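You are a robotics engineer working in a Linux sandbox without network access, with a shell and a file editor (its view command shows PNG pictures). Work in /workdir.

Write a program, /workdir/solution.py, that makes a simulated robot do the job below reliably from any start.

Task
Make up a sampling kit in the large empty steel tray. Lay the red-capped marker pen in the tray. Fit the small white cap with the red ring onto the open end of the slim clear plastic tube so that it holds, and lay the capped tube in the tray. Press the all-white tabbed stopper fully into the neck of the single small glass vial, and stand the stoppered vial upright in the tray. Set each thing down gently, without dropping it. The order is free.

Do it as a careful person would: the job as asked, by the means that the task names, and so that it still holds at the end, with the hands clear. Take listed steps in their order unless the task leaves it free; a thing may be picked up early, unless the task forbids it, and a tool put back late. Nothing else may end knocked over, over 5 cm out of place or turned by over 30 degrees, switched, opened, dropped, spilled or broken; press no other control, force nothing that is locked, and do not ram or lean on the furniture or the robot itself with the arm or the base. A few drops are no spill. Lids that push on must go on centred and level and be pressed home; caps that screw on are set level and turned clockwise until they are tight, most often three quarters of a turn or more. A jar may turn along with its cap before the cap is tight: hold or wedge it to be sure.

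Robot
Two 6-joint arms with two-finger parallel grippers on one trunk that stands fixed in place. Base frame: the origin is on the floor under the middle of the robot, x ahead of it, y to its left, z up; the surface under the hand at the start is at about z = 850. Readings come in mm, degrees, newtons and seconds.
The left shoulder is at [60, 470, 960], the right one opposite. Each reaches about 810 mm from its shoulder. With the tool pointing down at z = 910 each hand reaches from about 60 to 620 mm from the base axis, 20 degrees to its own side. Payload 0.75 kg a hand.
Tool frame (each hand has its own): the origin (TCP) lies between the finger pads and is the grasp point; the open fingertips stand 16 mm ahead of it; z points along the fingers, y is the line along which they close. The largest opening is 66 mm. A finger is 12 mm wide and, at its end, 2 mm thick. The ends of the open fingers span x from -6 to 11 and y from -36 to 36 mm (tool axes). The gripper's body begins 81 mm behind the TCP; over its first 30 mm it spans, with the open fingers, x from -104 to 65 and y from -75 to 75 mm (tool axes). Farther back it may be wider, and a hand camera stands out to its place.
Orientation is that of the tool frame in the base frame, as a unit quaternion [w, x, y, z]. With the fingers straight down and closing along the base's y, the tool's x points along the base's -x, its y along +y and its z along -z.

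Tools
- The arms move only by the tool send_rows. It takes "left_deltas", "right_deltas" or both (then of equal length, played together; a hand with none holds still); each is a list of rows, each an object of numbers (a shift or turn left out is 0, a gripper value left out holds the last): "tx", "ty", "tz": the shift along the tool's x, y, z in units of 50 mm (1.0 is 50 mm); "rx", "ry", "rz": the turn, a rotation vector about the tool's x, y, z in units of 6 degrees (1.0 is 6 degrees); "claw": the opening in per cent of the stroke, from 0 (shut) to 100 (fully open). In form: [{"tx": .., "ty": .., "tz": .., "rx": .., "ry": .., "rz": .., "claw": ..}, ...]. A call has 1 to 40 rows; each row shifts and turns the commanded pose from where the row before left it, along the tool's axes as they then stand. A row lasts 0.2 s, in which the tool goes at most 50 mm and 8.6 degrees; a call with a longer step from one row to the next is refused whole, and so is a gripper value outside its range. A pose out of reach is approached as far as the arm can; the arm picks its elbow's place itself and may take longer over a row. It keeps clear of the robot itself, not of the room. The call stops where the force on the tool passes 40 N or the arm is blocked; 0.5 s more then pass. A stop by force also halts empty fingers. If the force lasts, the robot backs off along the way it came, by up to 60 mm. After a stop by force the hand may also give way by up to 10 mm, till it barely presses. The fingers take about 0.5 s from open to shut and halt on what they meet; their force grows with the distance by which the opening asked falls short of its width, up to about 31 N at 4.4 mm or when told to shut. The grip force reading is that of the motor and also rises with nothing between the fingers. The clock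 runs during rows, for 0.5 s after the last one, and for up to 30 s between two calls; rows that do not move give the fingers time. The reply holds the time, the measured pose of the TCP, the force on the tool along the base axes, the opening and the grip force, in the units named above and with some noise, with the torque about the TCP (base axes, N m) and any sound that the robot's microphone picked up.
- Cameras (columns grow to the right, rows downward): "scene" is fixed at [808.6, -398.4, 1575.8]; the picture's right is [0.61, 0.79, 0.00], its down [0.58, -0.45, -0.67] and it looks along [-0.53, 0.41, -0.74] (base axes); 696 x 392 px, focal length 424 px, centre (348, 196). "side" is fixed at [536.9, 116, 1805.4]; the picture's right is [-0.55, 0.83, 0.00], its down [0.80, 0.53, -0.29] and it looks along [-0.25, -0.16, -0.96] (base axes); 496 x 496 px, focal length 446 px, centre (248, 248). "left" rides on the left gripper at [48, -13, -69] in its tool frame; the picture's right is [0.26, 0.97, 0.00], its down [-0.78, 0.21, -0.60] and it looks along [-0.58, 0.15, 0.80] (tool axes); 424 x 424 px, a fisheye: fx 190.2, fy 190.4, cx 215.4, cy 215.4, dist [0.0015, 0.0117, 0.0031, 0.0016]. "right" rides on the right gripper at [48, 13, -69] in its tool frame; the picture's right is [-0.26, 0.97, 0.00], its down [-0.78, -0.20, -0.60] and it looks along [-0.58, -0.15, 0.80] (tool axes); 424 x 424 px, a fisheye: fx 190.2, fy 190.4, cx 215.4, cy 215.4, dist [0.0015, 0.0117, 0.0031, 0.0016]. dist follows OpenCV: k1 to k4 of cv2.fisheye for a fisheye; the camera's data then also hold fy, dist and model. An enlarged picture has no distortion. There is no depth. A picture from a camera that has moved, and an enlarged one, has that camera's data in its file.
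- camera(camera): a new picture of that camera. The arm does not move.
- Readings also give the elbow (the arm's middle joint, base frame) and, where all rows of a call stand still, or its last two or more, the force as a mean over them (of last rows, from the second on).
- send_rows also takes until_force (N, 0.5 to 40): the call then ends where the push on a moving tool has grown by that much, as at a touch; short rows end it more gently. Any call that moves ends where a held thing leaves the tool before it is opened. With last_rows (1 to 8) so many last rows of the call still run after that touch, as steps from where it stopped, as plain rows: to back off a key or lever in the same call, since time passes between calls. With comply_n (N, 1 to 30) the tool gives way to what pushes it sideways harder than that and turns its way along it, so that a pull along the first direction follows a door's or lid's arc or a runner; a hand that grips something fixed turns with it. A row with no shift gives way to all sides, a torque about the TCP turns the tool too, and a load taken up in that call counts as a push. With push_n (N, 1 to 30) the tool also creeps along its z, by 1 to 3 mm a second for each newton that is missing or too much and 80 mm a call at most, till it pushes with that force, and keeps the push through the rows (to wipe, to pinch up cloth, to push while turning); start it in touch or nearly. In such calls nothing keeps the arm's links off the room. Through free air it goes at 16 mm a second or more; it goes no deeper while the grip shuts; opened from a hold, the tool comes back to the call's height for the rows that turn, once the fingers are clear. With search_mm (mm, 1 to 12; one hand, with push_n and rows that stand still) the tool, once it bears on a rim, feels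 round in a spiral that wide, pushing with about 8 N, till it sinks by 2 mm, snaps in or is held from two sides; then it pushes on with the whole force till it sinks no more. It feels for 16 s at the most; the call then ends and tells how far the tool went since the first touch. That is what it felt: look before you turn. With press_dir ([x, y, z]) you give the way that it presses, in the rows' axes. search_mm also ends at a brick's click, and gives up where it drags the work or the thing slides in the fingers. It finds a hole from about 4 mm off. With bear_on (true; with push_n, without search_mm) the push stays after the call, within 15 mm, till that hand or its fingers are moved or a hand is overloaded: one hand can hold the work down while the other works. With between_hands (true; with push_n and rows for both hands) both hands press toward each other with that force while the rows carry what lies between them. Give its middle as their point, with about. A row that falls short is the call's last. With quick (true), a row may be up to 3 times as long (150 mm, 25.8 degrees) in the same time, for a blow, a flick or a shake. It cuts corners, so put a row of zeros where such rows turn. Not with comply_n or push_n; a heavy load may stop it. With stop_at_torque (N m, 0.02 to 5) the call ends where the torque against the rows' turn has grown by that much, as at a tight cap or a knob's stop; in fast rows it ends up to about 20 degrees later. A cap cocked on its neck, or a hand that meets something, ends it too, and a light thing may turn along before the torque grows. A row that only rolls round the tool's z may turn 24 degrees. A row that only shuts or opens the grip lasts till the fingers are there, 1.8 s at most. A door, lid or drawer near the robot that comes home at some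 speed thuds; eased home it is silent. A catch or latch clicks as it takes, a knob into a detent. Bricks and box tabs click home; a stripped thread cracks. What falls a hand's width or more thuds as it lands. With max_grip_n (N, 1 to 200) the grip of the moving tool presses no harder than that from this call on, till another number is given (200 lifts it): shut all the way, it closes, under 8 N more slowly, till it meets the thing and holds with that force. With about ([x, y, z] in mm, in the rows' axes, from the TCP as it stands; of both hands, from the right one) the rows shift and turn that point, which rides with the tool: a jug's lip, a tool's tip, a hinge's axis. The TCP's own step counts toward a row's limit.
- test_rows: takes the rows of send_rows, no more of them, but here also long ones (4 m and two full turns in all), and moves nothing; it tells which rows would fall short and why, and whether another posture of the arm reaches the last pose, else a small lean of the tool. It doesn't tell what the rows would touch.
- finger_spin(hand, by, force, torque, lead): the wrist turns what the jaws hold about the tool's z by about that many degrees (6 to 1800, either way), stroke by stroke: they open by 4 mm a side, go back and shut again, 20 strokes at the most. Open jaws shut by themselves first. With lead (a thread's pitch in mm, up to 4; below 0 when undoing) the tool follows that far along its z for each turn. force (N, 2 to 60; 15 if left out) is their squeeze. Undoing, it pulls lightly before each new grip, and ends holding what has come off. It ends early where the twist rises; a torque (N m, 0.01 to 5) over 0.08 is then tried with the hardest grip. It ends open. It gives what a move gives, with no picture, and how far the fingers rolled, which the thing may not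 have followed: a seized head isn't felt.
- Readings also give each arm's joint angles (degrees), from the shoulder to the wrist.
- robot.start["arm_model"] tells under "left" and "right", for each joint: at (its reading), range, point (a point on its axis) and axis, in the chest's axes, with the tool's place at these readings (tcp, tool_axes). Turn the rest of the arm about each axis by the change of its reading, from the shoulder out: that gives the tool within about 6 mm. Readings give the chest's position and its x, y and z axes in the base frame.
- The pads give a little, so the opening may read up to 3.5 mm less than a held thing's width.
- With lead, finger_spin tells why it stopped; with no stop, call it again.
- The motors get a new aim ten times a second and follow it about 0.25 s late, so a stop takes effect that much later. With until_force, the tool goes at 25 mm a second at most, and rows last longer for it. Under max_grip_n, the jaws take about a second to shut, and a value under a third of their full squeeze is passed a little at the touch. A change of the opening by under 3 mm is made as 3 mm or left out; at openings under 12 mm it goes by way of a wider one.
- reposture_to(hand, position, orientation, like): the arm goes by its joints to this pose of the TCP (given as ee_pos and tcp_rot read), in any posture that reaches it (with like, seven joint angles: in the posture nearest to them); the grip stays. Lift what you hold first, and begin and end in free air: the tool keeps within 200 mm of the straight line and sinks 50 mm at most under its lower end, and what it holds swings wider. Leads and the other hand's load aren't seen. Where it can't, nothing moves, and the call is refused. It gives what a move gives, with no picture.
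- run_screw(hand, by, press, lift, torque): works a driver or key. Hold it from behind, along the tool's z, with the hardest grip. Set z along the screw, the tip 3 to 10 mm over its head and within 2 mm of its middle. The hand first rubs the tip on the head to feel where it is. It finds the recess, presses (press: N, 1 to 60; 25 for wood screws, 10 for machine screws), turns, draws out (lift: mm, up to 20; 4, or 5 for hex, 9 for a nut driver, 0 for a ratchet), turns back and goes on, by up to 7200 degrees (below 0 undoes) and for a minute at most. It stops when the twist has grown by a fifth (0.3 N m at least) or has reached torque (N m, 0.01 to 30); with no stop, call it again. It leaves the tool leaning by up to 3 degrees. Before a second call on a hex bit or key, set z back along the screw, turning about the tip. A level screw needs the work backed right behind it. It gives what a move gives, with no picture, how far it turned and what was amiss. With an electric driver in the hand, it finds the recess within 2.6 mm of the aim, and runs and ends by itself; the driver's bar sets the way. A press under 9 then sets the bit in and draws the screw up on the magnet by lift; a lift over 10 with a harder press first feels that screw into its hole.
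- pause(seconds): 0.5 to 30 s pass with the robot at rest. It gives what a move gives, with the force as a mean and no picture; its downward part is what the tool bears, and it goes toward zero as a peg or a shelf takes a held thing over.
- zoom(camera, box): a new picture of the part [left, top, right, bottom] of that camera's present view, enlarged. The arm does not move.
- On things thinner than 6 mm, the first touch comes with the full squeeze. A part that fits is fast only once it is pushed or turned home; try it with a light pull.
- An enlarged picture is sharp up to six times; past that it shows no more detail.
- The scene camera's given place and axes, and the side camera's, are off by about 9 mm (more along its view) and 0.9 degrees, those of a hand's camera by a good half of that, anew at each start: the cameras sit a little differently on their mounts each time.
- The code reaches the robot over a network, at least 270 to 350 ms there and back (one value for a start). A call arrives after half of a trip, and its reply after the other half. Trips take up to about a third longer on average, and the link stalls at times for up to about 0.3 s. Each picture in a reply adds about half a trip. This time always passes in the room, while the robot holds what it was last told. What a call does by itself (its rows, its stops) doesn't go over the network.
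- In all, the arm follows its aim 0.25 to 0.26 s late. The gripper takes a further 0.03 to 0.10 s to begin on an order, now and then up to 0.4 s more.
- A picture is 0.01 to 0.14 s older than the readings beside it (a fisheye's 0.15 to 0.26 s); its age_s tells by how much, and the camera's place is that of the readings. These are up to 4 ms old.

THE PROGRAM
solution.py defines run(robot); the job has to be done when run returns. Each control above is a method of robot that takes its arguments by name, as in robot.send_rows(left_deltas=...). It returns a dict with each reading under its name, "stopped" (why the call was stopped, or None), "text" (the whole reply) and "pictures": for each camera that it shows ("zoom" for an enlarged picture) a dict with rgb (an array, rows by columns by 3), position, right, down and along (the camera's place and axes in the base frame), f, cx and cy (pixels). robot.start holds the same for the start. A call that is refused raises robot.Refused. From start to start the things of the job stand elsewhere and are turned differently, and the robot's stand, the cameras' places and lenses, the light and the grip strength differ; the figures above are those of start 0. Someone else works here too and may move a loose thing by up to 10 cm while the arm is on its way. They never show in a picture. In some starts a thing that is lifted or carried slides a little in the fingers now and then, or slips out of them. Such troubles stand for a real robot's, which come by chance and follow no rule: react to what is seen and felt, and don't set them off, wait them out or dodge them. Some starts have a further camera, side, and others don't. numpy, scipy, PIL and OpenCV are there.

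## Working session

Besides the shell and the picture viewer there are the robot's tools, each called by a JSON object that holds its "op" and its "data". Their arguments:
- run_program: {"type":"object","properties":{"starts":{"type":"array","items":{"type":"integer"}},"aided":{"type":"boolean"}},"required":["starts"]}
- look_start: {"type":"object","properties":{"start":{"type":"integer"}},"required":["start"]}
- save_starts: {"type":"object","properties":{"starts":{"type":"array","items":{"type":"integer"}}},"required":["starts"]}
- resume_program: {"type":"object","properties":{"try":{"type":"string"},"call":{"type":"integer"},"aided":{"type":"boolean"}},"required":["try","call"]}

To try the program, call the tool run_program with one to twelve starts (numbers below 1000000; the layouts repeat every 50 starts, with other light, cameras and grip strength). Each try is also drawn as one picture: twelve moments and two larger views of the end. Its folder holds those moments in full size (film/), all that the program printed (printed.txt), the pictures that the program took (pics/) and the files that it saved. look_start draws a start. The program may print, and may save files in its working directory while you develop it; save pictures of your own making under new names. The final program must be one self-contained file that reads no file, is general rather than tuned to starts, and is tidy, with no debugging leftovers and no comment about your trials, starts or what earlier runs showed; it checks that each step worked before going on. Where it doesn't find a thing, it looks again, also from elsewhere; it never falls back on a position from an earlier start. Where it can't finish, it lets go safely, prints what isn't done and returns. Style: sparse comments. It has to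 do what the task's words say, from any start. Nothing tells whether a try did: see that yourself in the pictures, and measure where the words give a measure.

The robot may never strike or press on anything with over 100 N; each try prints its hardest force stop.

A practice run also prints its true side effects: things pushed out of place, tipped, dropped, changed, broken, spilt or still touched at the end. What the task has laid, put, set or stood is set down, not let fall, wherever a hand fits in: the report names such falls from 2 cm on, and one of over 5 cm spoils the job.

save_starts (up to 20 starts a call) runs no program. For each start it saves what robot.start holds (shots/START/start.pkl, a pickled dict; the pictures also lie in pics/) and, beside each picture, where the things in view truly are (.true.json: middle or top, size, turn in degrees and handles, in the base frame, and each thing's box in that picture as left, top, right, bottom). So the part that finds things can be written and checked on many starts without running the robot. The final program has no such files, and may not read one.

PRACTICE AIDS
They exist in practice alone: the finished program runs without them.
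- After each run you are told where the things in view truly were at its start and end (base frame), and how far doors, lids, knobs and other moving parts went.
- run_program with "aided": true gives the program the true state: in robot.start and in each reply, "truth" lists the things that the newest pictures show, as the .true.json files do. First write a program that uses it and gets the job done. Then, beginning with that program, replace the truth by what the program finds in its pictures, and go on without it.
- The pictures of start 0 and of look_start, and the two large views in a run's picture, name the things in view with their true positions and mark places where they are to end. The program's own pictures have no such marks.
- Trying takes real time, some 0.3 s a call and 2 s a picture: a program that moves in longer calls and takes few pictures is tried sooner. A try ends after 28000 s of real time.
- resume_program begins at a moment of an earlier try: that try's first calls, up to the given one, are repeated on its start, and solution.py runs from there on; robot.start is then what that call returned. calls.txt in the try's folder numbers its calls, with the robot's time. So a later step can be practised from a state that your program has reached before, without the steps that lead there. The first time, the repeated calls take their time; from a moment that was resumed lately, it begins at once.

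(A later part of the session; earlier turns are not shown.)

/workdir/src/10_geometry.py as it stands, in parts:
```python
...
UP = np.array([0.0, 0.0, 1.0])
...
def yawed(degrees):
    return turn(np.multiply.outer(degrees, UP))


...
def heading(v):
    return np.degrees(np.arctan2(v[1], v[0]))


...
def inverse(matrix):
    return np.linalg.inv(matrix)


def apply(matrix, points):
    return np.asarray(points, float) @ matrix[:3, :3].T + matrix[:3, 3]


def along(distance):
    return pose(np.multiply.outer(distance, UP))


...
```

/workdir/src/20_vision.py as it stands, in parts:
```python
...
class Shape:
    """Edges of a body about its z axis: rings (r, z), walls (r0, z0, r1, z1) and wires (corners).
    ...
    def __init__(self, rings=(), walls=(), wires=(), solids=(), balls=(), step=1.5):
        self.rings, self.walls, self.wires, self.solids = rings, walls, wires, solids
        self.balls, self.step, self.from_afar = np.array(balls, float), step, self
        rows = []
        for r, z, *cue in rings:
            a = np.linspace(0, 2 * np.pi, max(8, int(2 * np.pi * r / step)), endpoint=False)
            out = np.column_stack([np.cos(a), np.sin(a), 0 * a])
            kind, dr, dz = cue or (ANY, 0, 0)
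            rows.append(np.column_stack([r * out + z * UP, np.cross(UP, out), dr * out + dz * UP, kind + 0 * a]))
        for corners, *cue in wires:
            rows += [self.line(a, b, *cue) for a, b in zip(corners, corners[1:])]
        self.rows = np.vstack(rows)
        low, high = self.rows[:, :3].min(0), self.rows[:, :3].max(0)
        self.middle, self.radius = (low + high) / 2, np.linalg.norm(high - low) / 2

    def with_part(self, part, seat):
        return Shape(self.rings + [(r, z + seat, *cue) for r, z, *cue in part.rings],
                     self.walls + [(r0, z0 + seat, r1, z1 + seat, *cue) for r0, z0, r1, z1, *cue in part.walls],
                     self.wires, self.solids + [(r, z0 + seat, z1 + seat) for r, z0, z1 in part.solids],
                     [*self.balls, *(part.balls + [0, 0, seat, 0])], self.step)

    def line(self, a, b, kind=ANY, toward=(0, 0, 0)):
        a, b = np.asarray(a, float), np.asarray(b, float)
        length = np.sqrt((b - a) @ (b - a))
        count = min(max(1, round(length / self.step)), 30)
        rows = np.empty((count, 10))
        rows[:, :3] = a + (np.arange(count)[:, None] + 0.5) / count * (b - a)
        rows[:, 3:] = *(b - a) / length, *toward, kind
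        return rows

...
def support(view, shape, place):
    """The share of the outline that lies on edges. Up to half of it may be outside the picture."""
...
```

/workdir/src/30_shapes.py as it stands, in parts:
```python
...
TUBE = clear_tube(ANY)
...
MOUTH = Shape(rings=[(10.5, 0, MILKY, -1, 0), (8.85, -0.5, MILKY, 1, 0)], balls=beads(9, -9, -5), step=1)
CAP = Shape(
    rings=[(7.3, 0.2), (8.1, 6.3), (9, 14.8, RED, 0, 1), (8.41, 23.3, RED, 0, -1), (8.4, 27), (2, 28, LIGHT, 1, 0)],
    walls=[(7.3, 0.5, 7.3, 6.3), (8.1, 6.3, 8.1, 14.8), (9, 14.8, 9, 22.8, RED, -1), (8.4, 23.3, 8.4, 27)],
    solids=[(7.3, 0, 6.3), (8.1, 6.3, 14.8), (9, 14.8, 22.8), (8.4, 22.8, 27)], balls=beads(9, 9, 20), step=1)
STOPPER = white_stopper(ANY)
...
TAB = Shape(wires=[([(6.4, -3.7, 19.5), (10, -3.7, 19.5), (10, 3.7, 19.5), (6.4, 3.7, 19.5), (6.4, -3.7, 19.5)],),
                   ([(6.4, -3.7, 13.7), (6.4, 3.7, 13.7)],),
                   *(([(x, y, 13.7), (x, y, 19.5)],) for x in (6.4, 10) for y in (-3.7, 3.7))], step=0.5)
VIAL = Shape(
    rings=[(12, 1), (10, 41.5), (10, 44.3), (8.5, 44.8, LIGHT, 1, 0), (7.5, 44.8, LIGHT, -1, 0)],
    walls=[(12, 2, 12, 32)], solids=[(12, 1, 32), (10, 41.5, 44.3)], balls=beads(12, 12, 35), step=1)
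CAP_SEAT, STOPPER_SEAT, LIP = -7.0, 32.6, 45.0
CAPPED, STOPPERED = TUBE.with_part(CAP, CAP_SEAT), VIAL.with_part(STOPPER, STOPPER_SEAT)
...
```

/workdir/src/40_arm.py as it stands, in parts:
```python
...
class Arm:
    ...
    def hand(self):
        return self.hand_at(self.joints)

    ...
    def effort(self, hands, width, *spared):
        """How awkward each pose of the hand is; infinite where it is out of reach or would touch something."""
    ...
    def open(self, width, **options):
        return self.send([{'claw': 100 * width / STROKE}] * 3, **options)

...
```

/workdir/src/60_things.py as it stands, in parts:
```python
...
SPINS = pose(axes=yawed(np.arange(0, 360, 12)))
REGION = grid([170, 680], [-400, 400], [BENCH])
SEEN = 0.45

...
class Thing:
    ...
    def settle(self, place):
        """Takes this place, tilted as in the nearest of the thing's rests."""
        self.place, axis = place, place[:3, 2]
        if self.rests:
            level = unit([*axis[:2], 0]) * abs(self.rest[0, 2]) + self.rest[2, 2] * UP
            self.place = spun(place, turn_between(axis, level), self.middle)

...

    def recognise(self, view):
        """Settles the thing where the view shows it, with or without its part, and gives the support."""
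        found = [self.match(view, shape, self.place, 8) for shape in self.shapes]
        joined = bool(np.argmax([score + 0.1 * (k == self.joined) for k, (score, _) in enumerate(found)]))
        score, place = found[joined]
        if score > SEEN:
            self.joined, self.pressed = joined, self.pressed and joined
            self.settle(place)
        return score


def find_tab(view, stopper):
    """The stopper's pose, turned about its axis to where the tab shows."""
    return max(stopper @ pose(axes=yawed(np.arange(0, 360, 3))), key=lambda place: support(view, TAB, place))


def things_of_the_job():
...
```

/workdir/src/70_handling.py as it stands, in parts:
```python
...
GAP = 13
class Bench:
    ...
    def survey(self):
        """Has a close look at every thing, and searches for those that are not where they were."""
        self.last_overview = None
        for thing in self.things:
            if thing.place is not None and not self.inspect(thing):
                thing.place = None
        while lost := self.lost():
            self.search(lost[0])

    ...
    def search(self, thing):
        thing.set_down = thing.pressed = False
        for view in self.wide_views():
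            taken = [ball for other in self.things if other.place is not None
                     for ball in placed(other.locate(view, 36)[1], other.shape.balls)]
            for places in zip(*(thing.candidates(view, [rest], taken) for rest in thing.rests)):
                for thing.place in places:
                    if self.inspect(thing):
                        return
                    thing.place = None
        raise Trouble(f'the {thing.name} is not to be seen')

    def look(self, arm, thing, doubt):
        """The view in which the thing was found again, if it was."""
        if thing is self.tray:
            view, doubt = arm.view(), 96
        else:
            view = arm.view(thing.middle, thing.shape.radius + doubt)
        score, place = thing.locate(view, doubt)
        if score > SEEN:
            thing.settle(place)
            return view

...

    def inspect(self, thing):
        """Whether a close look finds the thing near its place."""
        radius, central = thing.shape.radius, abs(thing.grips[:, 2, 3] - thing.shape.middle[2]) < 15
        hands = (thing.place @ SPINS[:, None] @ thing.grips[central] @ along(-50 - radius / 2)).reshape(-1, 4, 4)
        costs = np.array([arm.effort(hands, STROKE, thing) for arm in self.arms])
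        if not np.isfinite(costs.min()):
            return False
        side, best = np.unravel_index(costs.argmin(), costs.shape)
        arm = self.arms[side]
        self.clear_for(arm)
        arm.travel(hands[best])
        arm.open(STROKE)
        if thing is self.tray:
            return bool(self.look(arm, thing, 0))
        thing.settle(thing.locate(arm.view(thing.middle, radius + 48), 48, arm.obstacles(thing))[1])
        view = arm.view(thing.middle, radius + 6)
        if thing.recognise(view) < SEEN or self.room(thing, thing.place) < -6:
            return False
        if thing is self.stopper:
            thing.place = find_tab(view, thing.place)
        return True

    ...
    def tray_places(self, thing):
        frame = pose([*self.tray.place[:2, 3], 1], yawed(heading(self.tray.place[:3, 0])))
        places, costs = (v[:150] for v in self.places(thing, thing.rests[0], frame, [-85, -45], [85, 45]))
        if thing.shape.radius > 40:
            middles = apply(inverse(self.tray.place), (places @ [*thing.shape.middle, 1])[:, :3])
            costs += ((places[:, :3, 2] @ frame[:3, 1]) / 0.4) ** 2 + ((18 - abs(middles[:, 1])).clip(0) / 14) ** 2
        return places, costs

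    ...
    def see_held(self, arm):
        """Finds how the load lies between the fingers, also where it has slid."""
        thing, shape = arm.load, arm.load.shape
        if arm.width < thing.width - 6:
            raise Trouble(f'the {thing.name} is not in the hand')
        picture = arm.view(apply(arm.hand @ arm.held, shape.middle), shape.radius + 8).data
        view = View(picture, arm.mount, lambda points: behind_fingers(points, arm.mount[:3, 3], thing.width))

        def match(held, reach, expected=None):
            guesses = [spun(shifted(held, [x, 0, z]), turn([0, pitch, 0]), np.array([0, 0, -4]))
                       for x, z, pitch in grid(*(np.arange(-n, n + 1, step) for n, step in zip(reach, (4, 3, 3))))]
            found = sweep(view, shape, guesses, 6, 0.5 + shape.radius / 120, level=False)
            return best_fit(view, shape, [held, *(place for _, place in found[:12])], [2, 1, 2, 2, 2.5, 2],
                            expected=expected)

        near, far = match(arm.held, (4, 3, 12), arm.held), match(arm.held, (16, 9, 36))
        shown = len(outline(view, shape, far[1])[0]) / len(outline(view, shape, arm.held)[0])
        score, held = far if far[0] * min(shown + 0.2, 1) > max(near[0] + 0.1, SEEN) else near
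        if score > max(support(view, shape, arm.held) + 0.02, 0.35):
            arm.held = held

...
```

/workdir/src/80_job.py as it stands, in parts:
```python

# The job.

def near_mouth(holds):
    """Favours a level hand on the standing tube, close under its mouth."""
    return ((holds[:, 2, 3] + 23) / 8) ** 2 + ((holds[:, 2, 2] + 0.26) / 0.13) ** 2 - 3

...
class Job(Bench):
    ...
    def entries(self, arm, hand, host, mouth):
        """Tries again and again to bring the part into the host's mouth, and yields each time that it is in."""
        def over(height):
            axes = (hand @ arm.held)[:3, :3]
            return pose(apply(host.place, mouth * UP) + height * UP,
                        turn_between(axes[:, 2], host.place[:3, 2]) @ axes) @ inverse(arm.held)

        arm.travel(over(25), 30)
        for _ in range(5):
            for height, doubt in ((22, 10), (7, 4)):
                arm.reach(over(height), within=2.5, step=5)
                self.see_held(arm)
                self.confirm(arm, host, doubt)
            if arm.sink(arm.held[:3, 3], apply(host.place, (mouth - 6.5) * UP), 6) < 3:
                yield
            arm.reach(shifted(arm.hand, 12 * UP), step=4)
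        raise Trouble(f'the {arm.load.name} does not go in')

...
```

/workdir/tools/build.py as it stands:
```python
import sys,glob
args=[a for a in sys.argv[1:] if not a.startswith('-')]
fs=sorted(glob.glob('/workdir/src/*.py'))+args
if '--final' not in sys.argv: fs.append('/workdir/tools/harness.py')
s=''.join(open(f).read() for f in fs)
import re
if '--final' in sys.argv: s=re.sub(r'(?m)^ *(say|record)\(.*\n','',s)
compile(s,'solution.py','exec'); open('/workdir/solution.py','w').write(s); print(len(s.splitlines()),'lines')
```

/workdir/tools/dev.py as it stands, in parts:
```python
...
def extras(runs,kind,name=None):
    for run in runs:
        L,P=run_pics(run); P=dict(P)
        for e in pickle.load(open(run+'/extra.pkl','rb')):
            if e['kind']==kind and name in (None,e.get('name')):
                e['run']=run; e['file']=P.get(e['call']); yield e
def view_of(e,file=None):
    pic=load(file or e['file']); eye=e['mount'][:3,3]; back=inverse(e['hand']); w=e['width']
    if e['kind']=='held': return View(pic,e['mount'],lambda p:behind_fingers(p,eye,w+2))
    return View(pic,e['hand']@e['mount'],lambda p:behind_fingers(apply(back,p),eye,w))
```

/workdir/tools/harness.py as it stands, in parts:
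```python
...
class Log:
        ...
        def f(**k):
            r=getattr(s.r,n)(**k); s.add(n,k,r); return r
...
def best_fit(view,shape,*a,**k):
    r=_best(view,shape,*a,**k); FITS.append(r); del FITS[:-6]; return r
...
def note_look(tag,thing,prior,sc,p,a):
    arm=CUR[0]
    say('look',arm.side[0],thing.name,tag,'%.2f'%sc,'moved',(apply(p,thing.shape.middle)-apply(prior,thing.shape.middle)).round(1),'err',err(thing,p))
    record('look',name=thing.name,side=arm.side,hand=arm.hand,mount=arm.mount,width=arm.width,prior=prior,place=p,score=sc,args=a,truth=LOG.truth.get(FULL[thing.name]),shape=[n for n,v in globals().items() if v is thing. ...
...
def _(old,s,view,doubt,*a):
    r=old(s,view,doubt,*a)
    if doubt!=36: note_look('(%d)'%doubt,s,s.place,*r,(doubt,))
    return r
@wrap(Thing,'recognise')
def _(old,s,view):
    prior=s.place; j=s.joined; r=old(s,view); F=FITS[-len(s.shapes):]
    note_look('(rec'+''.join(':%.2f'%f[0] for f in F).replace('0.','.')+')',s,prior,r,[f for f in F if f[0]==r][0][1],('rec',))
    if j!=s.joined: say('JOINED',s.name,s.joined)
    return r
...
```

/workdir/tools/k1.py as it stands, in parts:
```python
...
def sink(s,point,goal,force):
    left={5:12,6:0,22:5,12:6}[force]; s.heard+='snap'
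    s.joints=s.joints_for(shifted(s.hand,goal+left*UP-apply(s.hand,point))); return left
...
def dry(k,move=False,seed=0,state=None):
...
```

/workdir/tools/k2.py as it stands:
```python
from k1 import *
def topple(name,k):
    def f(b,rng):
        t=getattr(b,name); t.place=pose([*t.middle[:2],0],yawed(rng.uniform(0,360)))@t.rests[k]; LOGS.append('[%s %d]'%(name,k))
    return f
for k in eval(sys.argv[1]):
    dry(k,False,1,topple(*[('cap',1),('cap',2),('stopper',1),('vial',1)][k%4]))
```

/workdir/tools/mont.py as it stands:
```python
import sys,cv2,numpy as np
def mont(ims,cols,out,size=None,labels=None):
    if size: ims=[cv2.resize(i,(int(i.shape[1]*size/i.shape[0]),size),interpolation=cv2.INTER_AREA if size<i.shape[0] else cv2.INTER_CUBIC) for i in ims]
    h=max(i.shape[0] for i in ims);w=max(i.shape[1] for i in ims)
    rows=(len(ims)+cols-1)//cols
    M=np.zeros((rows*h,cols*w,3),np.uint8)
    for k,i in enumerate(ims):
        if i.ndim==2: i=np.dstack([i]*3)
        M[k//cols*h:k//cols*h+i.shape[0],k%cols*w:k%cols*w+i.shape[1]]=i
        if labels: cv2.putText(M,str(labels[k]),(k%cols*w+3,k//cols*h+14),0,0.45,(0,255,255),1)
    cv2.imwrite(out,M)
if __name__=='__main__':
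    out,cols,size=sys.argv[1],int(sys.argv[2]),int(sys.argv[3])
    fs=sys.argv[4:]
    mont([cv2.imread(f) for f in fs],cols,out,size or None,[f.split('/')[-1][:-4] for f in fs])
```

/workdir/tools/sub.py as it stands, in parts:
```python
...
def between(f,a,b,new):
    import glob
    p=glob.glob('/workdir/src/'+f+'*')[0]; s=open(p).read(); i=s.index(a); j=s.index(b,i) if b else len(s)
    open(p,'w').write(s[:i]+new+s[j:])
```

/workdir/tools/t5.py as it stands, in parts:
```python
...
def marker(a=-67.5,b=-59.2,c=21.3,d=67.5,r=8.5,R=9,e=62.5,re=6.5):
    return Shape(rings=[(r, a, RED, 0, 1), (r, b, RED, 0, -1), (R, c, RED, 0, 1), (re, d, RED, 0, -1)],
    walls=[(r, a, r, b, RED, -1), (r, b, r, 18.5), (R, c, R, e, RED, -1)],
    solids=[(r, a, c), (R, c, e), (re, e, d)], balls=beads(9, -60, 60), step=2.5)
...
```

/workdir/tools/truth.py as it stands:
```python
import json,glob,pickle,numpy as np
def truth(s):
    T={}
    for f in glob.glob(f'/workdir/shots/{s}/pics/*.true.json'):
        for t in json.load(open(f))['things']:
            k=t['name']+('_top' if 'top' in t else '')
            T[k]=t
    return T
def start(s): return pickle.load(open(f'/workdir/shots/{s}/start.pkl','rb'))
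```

```bash
cd /workdir/tools; cat > t14.py <<'EOF'
from dev import *
runs=sorted(glob.glob('../runs/029*')+glob.glob('../runs/030*'))
for name,part,seat,shapes in (('tube',CAP,CAP_SEAT,(TUBE,CAPPED)),('vial',STOPPER,STOPPER_SEAT,(VIAL,STOPPERED))):
  for run in runs:
    for e in extras([run],'look',name):
        if e['args']!=('rec',) or e['score']<.4: continue
        v=view_of(e); t=[t for t in things_of_the_job() if t.name==name][0]; t.place=e['prior']
        F=[t.match(v,s,t.place,8) for s in shapes]
        print(run[-10:],e['call'],e['shape'],' | '.join('%.2f part %.2f fit %.2f'%(f[0],support(v,part,f[1]@along(seat)),best_fit(v,part,[f[1]@along(seat)],[1,1,1,1,1,1],(3,2))[0]) for f in F), 'tab %.2f'%support(v,TAB,find_tab(v,F[1][1]@along(seat))) if name=='vial' else '')
EOF
python3 t14.py
```

```text
029_start0 81 TUBE 0.71 part 0.17 fit 0.15 | 0.56 part 0.17 fit 0.14 
029_start0 441 CAPPED 0.69 part 0.70 fit 0.72 | 0.70 part 0.72 fit 0.72 
029_start2 83 TUBE 0.60 part 0.12 fit 0.19 | 0.49 part 0.12 fit 0.19 
029_start2 517 CAPPED 0.46 part 0.56 fit 0.57 | 0.52 part 0.56 fit 0.57 
029_start5 92 TUBE 0.68 part 0.13 fit 0.20 | 0.59 part 0.13 fit 0.20 
030_start5 88 TUBE 0.70 part 0.13 fit 0.17 | 0.60 part 0.13 fit 0.17 
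030_start5 440 CAPPED 0.60 part 0.36 fit 0.57 | 0.64 part 0.59 fit 0.57 
030_start6 98 TUBE 0.72 part 0.11 fit 0.16 | 0.58 part 0.11 fit 0.16 
030_start6 505 CAPPED 0.64 part 0.62 fit 0.65 | 0.66 part 0.65 fit 0.65 
030_start7 84 TUBE 0.76 part 0.18 fit 0.19 | 0.61 part 0.18 fit 0.19 
030_start7 449 CAPPED 0.48 part 0.41 fit 0.43 | 0.46 part 0.42 fit 0.44 
030_start8 84 TUBE 0.71 part 0.07 fit 0.24 | 0.57 part 0.07 fit 0.24 
030_start8 403 CAPPED 0.53 part 0.62 fit 0.70 | 0.60 part 0.71 fit 0.71 
029_start0 71 VIAL 0.83 part 0.34 fit 0.61 | 0.63 part 0.64 fit 0.66 tab 0.49
029_start0 435 STOPPERED 0.49 part 0.46 fit 0.71 | 0.64 part 0.57 fit 0.71 tab 0.51
029_start2 73 VIAL 0.76 part 0.30 fit 0.34 | 0.58 part 0.56 fit 0.57 tab 0.49
029_start2 512 STOPPERED 0.47 part 0.48 fit 0.69 | 0.68 part 0.68 fit 0.74 tab 0.58
029_start5 82 VIAL 0.86 part 0.34 fit 0.56 | 0.71 part 0.66 fit 0.72 tab 0.47
030_start5 74 VIAL 0.85 part 0.35 fit 0.57 | 0.73 part 0.75 fit 0.75 tab 0.46
030_start5 436 STOPPERED 0.46 part 0.41 fit 0.74 | 0.67 part 0.73 fit 0.75 tab 0.55
030_start6 76 VIAL 0.85 part 0.35 fit 0.61 | 0.68 part 0.64 fit 0.68 tab 0.47
030_start6 499 STOPPERED 0.40 part 0.39 fit 0.74 | 0.61 part 0.72 fit 0.74 tab 0.58
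030_start7 74 VIAL 0.76 part 0.31 fit 0.50 | 0.60 part 0.63 fit 0.64 tab 0.42
030_start7 445 STOPPERED 0.46 part 0.47 fit 0.74 | 0.66 part 0.69 fit 0.74 tab 0.67
030_start8 74 VIAL 0.84 part 0.32 fit 0.57 | 0.64 part 0.66 fit 0.68 tab 0.44
030_start8 397 STOPPERED 0.51 part 0.46 fit 0.58 | 0.64 part 0.46 fit 0.59 tab 0.37
```

```bash
cd /workdir; cp -r src /tmp/src_bak4; cat > /tmp/ed.py <<'EOF'
import sys; sys.path.insert(0,'tools'); from sub import sub, between
between('20','    def with_part(self, part, seat):','    def line(self','''    def with_part(self, part, seat):
        whole = Shape(self.rings + [(r, z + seat, *cue) for r, z, *cue in part.rings],
                      self.walls + [(r0, z0 + seat, r1, z1 + seat, *cue) for r0, z0, r1, z1, *cue in part.walls],
                      self.wires, self.solids + [(r, z0 + seat, z1 + seat) for r, z0, z1 in part.solids],
                      [*self.balls, *(part.balls + [0, 0, seat, 0])], self.step)
        whole.part, whole.seat = part, seat
        return whole

''')
sub('20','''self.balls, self.step, self.from_afar = np.array(balls, float), step, self''','''self.balls, self.step, self.from_afar, self.part, self.seat = np.array(balls, float), step, self, None, 0''')
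between('60','    def recognise(self, view):','def find_tab','''    def recognise(self, view, needed):
        """Whether the view supports the thing this well, with or without its part. If so, it is settled there."""
        found, whole = [self.match(view, shape, self.place, 8) for shape in self.shapes], self.shapes[-1]
        joined = bool(whole.part and found[1][0] > found[0][0] - 0.07
                      and support(view, whole.part, found[1][1] @ along(whole.seat)) > 0.3)
        score, place = found[joined]
        if score > needed:
            self.joined, self.pressed = joined, self.pressed and joined
            self.settle(place)
        return score > needed


''')
sub('60','SEEN = 0.45','SEEN, FOUND = 0.42, 0.5  # The support needed where a thing is known to be, and anywhere else.')
sub('70','if thing.place is not None and not self.inspect(thing):','if thing.place is not None and not self.inspect(thing, SEEN):')
sub('70','                    if self.inspect(thing):','                    if self.inspect(thing, FOUND):')
sub('70','def inspect(self, thing):','def inspect(self, thing, needed):')
sub('70','if thing.recognise(view) < SEEN or','if not thing.recognise(view, needed) or')
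sub('70','        if score > SEEN:\n            thing.settle(place)\n            return view','        if score > (0.3 if thing.shape is MOUTH else SEEN):\n            thing.settle(place)\n            return view')
sub('70','max(near[0] + 0.1, SEEN)','max(near[0] + 0.1, FOUND)')
sub('80','        for _ in range(5):\n            for height','        for nudge in NUDGES:\n            for height')
sub('80','''            if arm.sink(arm.held[:3, 3], apply(host.place, (mouth - 6.5) * UP), 6) < 3:''','''            aim = apply(host.place, (mouth - 6.5) * UP) + yawed(heading(arm.hand[:3, 0])) @ [*nudge, 0]
            if arm.sink(arm.held[:3, 3], aim, 6) < 3:''')
sub('80','# The job.\n','# The job.\n\nNUDGES = (0, 0), (1.1, 0), (-1.1, 0), (0, 1.1), (0, -1.1), (2, 0), (-2, 0)\n\n')
s=open('tools/harness.py').read()
s=s.replace('''def _(old,s,view):
    prior=s.place; j=s.joined; r=old(s,view); F=FITS[-len(s.shapes):]
    note_look('(rec'+''.join(':%.2f'%f[0] for f in F).replace('0.','.')+')',s,prior,r,[f for f in F if f[0]==r][0][1],('rec',))''','''def _(old,s,view,needed):
    prior=s.place; j=s.joined; r=old(s,view,needed); F=FITS[-len(s.shapes):]
    note_look('(rec'+''.join(':%.2f'%f[0] for f in F).replace('0.','.')+')',s,prior,*F[s.joined],('rec',))''')
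open('tools/harness.py','w').write(s)
EOF
python3 /tmp/ed.py; python3 tools/build.py; grep -n "recognise\|SEEN\|FOUND" src/* tools/k1.py tools/k2.py; cd tools; timeout 500 python3 k1.py "[3,13]" | tail -8
```

```text
1479 lines
src/60_things.py:7:SEEN, FOUND = 0.42, 0.5  # The support needed where a thing is known to be, and anywhere else.
src/60_things.py:88:    def recognise(self, view, needed):
src/70_handling.py:39:            if thing.place is not None and not self.inspect(thing, SEEN):
src/70_handling.py:65:                    if self.inspect(thing, FOUND):
src/70_handling.py:77:        if score > (0.3 if thing.shape is MOUTH else SEEN):
src/70_handling.py:108:        if not thing.recognise(view, needed) or self.room(thing, thing.place) < -6:
src/70_handling.py:197:        score, held = far if far[0] * min(shown + 0.2, 1) > max(near[0] + 0.1, FOUND) else near
tools/k1.py:37:Thing.recognise=lambda s,v:1Traceback (most recent call last):
  File "/workdir/tools/k1.py", line 68, in <module>
    for k in eval(sys.argv[1]): dry(k,len(sys.argv)>2,int(sys.argv[2]) if len(sys.argv)>2 else 0)
                                ~~~^^^^^^^^^^^^^^^^^^^^^^^^^^^^^^^^^^^^^^^^^^^^^^^^^^^^^^^^^^^^^^
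  File "/workdir/tools/k1.py", line 63, in dry
    try: b.work(); res='ok'
         ~~~~~~^^
  File "/workdir/src/80_job.py", line 180, in work
    self.survey()
    ~~~~~~~~~~~^^
  File "/workdir/src/70_handling.py", line 39, in survey
    if thing.place is not None and not self.inspect(thing, SEEN):
                                       ~~~~~~~~~~~~^^^^^^^^^^^^^
  File "/workdir/src/70_handling.py", line 108, in inspect
    if not thing.recognise(view, needed) or self.room(thing, thing.place) < -6:
           ~~~~~~~~~~~~~~~^^^^^^^^^^^^^^
TypeError: <lambda>() takes 2 positional arguments but 3 were given
```

```bash
cd /workdir/tools; sed -i 's/Thing.recognise=lambda s,v:1/Thing.recognise=lambda s,v,n:True/' k1.py; timeout 500 python3 k1.py "[3,13]" | tail -4 | cut -c1-300
```

```text
3 ok 7s l:marker 3 r:cap 0 l:tube 1 l:tube 3 r:stopper 0 r:vial 2 | high {'marker': 38, 'cap': 168, 'tube': 39, 'stopper': 70, 'vial': 40}
13 TROUBLE no way to move the tube 9s l:marker r:marker 3 r:cap 0 l:tube 1 inf | high {'marker': 40, 'cap': 153, 'tube': 37}
```

```bash
cd /workdir/tools; cat k1.py; nproc; for s in 1 2 3 4 5 6; do timeout 500 python3 k1.py "[13]" $s | tail -1 | cut -c1-200; done
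```

```text
# kinematic dry run of the job planner
from dev import *
import truth as TR, collections
def say(*a): pass
def record(*a,**k): pass
class R:
    def __init__(s,start): s.start=start
    class Refused(Exception): pass
LOGS=[]; JOB=[None]; MING=collections.defaultdict(lambda:99); CTX=['']
def follow(s,path):
    path=np.array(path); b=JOB[0]
    if not s.chain.allows(path,-3).all(): LOGS.append('LIMIT %s %s %s'%(CTX[0],s.side,path[~s.chain.allows(path,-3)][0].round()))
    full=np.vstack([s.joints,path])
    if abs(np.diff(full,axis=0)).max()>40: LOGS.append('JUMP %s %s'%(CTX[0],abs(np.diff(full,axis=0)).max(0).round()))
    H=s.hand_at(path); B=placed(H,hand_balls(s.width)); parts=[('hand',B)]
    if s.load: parts.append(('load',placed(H@s.held,s.load.shape.balls)))
    for n,B in parts:
        for t in b.things:
            if t.place is not None and not (n=='load' and t is b.vial and s.load is b.stopper) and not (t is b.vial and n=='hand' and s.width<12):
                g=(t.shape.distance(apply(inverse(t.place),B[...,:3]))-B[...,3]).min()
                if g<1: LOGS.append('HIT %s %s %s %s %.1f'%(CTX[0],n,s.load and s.load.name,t.name,g))
        if n=='hand' and (B[...,2]-B[...,3]).min()<BENCH-1: LOGS.append('BENCH %s %.1f'%(CTX[0],(B[...,2]-B[...,3]).min()))
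        o=[a for a in b.arms if a is not s][0]; O=placed(o.hand,hand_balls(o.width))
        g=(np.linalg.norm(B[:,:,None,:3]-O[:,:3],axis=-1)-B[:,:,None,3]-O[:,3]).min()
        if g<3: LOGS.append('HANDS %s %s %.1f'%(CTX[0],n,g))
        if n=='hand' and ((B[...,0]+B[...,3]>680)&(B[...,2]<BENCH+200)).any(): LOGS.append('FAR %s %.0f'%(CTX[0],(B[...,0]+B[...,3]).max()))
        if n=='load': MING['high '+s.load.name]=min(MING['high '+s.load.name],-((B[...,2]-B[...,3]).min(1).max()-BENCH))
    s.joints=path[-1]
def opn(s,w,**k):
    b=JOB[0]
    s.width=w or min((t for t in b.things[1:] if t.place is not None),key=lambda t:t.shape.distance(apply(inverse(t.place),s.hand[:3,3]))).width
def sink(s,point,goal,force):
    left={5:12,6:0,22:5,12:6}[force]; s.heard+='snap'
    s.joints=s.joints_for(shifted(s.hand,goal+left*UP-apply(s.hand,point))); return left
Arm.follow=follow; Arm.open=opn; Arm.sink=sink; Arm.send=lambda *a,**k:None; Arm.view=lambda *a,**k:True
Thing.locate=lambda s,*a:(1,shifted(s.grounded(s.place),RANDOM.normal(0,[0.01,0.01,1.]))) if s.rests else (1,s.place)
Thing.recognise=lambda s,v,n:True
import dev
dev.find_tab=lambda v,p:p@pose(axes=yawed(TABYAW[0])) if JOB[0].vial.joined else p
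TABYAW=[0]
class J(Job):
    def see_held(s,arm): return True
    def take(s,arm,t,g): LOGS.append('%s:%s'%(arm.side[0],t.name)); CTX[0]='take '+t.name; super().take(arm,t,g); CTX[0]='after take '+t.name
    def put(s,arm,h): CTX[0]='put '+arm.load.name; super().put(arm,h); CTX[0]='after put'
    def plan(s,*a,**k):
        r=super().plan(*a,**k)
        if r[2] is None and r[4]: LOGS.append('%.0f'%r[0])
        return r
    def meeting(s,*a): r=super().meeting(*a); CTX[0]='meet'; return r
def dry(k,move=False,seed=0,state=None):
    st=TR.start(k); T=TR.truth(k); b=JOB[0]=J(R(st)); LOGS.clear(); MING.clear(); t0=time.time(); rng=np.random.default_rng(k+seed*100)
    for t in b.things: t.place=true_pose(T[[n for n in SHORT if SHORT[n]==t.name][0]])
    for a in b.arms: a.errors=rng.normal(0,Arm.DOUBT*.8)
    TABYAW[0]=rng.uniform(0,360)
    if move:
        t=b.things[rng.integers(1,6)]
        for _ in range(100):
            a=rng.uniform(0,6.28); p=shifted(t.place,rng.uniform(50,100)*np.array([np.cos(a),np.sin(a),0]))
            B=placed(p,t.shape.balls)
            if b.room(t,p)>10 and not b.over_tray(t,p,5) and B[:,0].min()>200 and B[:,0].max()<600: t.place=p; LOGS.append('moved %s %s'%(t.name,t.middle[:2].round())); break
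    if state: state(b,rng)
    b.calibrated=True
    try: b.work(); res='ok'
    except Trouble as t: res='TROUBLE %s'%t
    out=[x for i,x in enumerate(LOGS) if not i or x!=LOGS[i-1] or x[1:2]==':']
    print(k,res,'%.0fs'%(time.time()-t0),' '.join(out),'| high',{n[5:]:round(-v) for n,v in MING.items()},flush=True)
if __name__=='__main__':
    for k in eval(sys.argv[1]): dry(k,len(sys.argv)>2,int(sys.argv[2]) if len(sys.argv)>2 else 0)
2
13 ok 11s moved cap [218. -45.] l:marker r:marker 2 r:cap 0 l:tube 1 r:tube 4 r:stopper 0 r:vial 1 | high {'marker': 40, 'cap': 168, 'tube': 44, 'stopper': 70, 'vial': 37}
13 ok 11s moved stopper [ 439. -244.] l:marker r:marker 3 r:cap 0 l:tube 1 r:tube 10 FAR put tube 683 FAR put tube 682 r:stopper FAR take stopper 680 0 r:vial 1 | high {'marker': 42, 'cap': 153, 'tube
13 ok 10s moved vial [ 306. -224.] l:marker r:marker 2 r:cap 0 l:tube 1 r:tube 6 r:stopper 0 r:vial 1 | high {'marker': 43, 'cap': 153, 'tube': 37, 'stopper': 70, 'vial': 37}
13 ok 10s moved marker [472. 128.] l:marker r:marker 3 r:cap 0 l:tube 1 r:tube 5 r:stopper 0 r:vial 1 | high {'marker': 43, 'cap': 168, 'tube': 40, 'stopper': 70, 'vial': 38}
13 ok 11s moved marker [303. 197.] l:marker r:marker 3 r:cap 0 l:tube 1 r:tube 7 FAR put tube 684 r:stopper FAR take stopper 683 0 r:vial 1 | high {'marker': 43, 'cap': 168, 'tube': 44, 'stopper': 70,
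13 ok 11s moved cap [371. -55.] l:marker r:marker 3 r:cap 0 l:tube 1 r:tube 5 r:stopper 0 r:vial 1 | high {'marker': 44, 'cap': 153, 'tube': 38, 'stopper': 70, 'vial': 37}
```

```bash
cd /workdir/tools; cat > k3.py <<'EOF'
from k1 import *
dry(3); dry(13); b=JOB[0]
print('tray',b.tray.place[:3,3],heading(b.tray.place[:3,0]),'marker',apply(inverse(b.tray.place),b.marker.middle),heading((inverse(b.tray.place)@b.marker.place)[:3,2]))
print([a.errors[:6] for a in b.arms])
t=b.tube
for rep in range(4):
    P,C=b.tray_places(t); print(len(P),end=' ')
    for a in b.arms:
        H=P[:,None,None]@SPINS[:,None]@t.grips; E=a.effort(H,t.width+GAP,t); print(a.side,np.isfinite(E).sum(),E.min().round(1),end=' ')
    print()
EOF
python3 k3.py | cut -c1-250
```

```text
3 ok 7s l:marker 3 r:cap 0 l:tube 1 l:tube 3 r:stopper 0 r:vial 2 | high {'marker': 38, 'cap': 168, 'tube': 39, 'stopper': 70, 'vial': 40}
13 TROUBLE no way to move the tube 8s l:marker r:marker 3 r:cap 0 l:tube 1 inf | high {'marker': 40, 'cap': 153, 'tube': 37}
tray [ 582.01 -134.98  849.52] -82.0 marker [ -3.55 -12.46  10.94] 172.10751958904288
[array([ 3.65, -6.16,  1.92,  0.22,  3.16,  1.23]), array([-0.49,  1.44,  1.41, -1.58, -0.88, -5.78])]
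55 left 0 inf right 4 5.3 
44 left 0 inf right 0 inf 
45 left 0 inf right 1 6.7 
41 left 0 inf right 0 inf 
```

```bash
cd /workdir; cat > /tmp/ed.py <<'EOF'
import sys; sys.path.insert(0,'tools'); from sub import sub, between
sub('70','low, high, wish=16):','low, high, wish=16, count=20000):')
sub('70','RANDOM.uniform(low, high, (4000, 2))','RANDOM.uniform(low, high, (count, 2))')
sub('70','RANDOM.uniform(0, 360, 4000)','RANDOM.uniform(0, 360, count)')
sub('70','(v[:150] for v in','(v[:220] for v in')
sub('70','[420, sides[1]], wish)','[420, sides[1]], wish, 4000)')
EOF
python3 /tmp/ed.py; cd tools; python3 k3.py | cut -c1-250; for s in 7 8 9 10 11 12; do timeout 500 python3 k1.py "[13]" $s | tail -1 | cut -c1-150; done; cd ..; python3 tools/build.py
```

```text
3 ok 10s l:marker 2 r:cap 0 l:tube 1 l:tube 3 r:stopper 0 r:vial 3 | high {'marker': 38, 'cap': 153, 'tube': 40, 'stopper': 70, 'vial': 38}
13 ok 15s l:marker r:marker 4 r:cap 0 l:tube 1 r:tube 7 r:stopper 0 r:vial 1 | high {'marker': 44, 'cap': 153, 'tube': 37, 'stopper': 70, 'vial': 41}
tray [ 581.97 -135.02  850.08] -82.0 marker [ 16.47 -21.74   8.83] 0.35400850102305037
[array([ 3.65, -6.16,  1.92,  0.22,  3.16,  1.23]), array([-0.49,  1.44,  1.41, -1.58, -0.88, -5.78])]
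220 left 0 inf right 22 4.1 
220 left 0 inf right 22 4.1 
220 left 0 inf right 21 4.7 
215 left 0 inf right 27 4.1 
13 ok 13s moved tube [271. 121.] l:marker r:marker 2 r:cap 0 l:tube 1 r:tube 5 r:stopper 0 r:vial 1 | high {'marker': 40, 'cap': 168, 'tube': 41, 'sto
13 ok 12s moved tube [330.  -9.] l:marker r:marker 2 r:cap 0 l:tube 1 r:tube 4 r:stopper 0 r:vial 1 | high {'marker': 40, 'cap': 153, 'tube': 41, 'sto
13 ok 12s moved vial [ 331. -219.] l:marker r:marker 2 r:cap 0 l:tube 1 r:tube 6 r:stopper 0 r:vial 1 | high {'marker': 40, 'cap': 168, 'tube': 40, 's
13 ok 12s moved cap [ 300. -139.] l:marker r:marker 3 r:cap 0 l:tube 1 r:tube 5 r:stopper 0 r:vial 1 | high {'marker': 39, 'cap': 153, 'tube': 39, 'st
13 ok 12s moved stopper [420. -86.] l:marker r:marker 2 r:cap 0 l:tube 1 r:tube 5 r:stopper 0 r:vial 1 | high {'marker': 43, 'cap': 168, 'tube': 41, '
13 ok 11s moved vial [ 343. -289.] l:marker r:marker 3 r:cap 0 l:tube 1 r:tube 5 r:stopper 0 r:vial 1 | high {'marker': 41, 'cap': 168, 'tube': 45, 's
1479 lines
```

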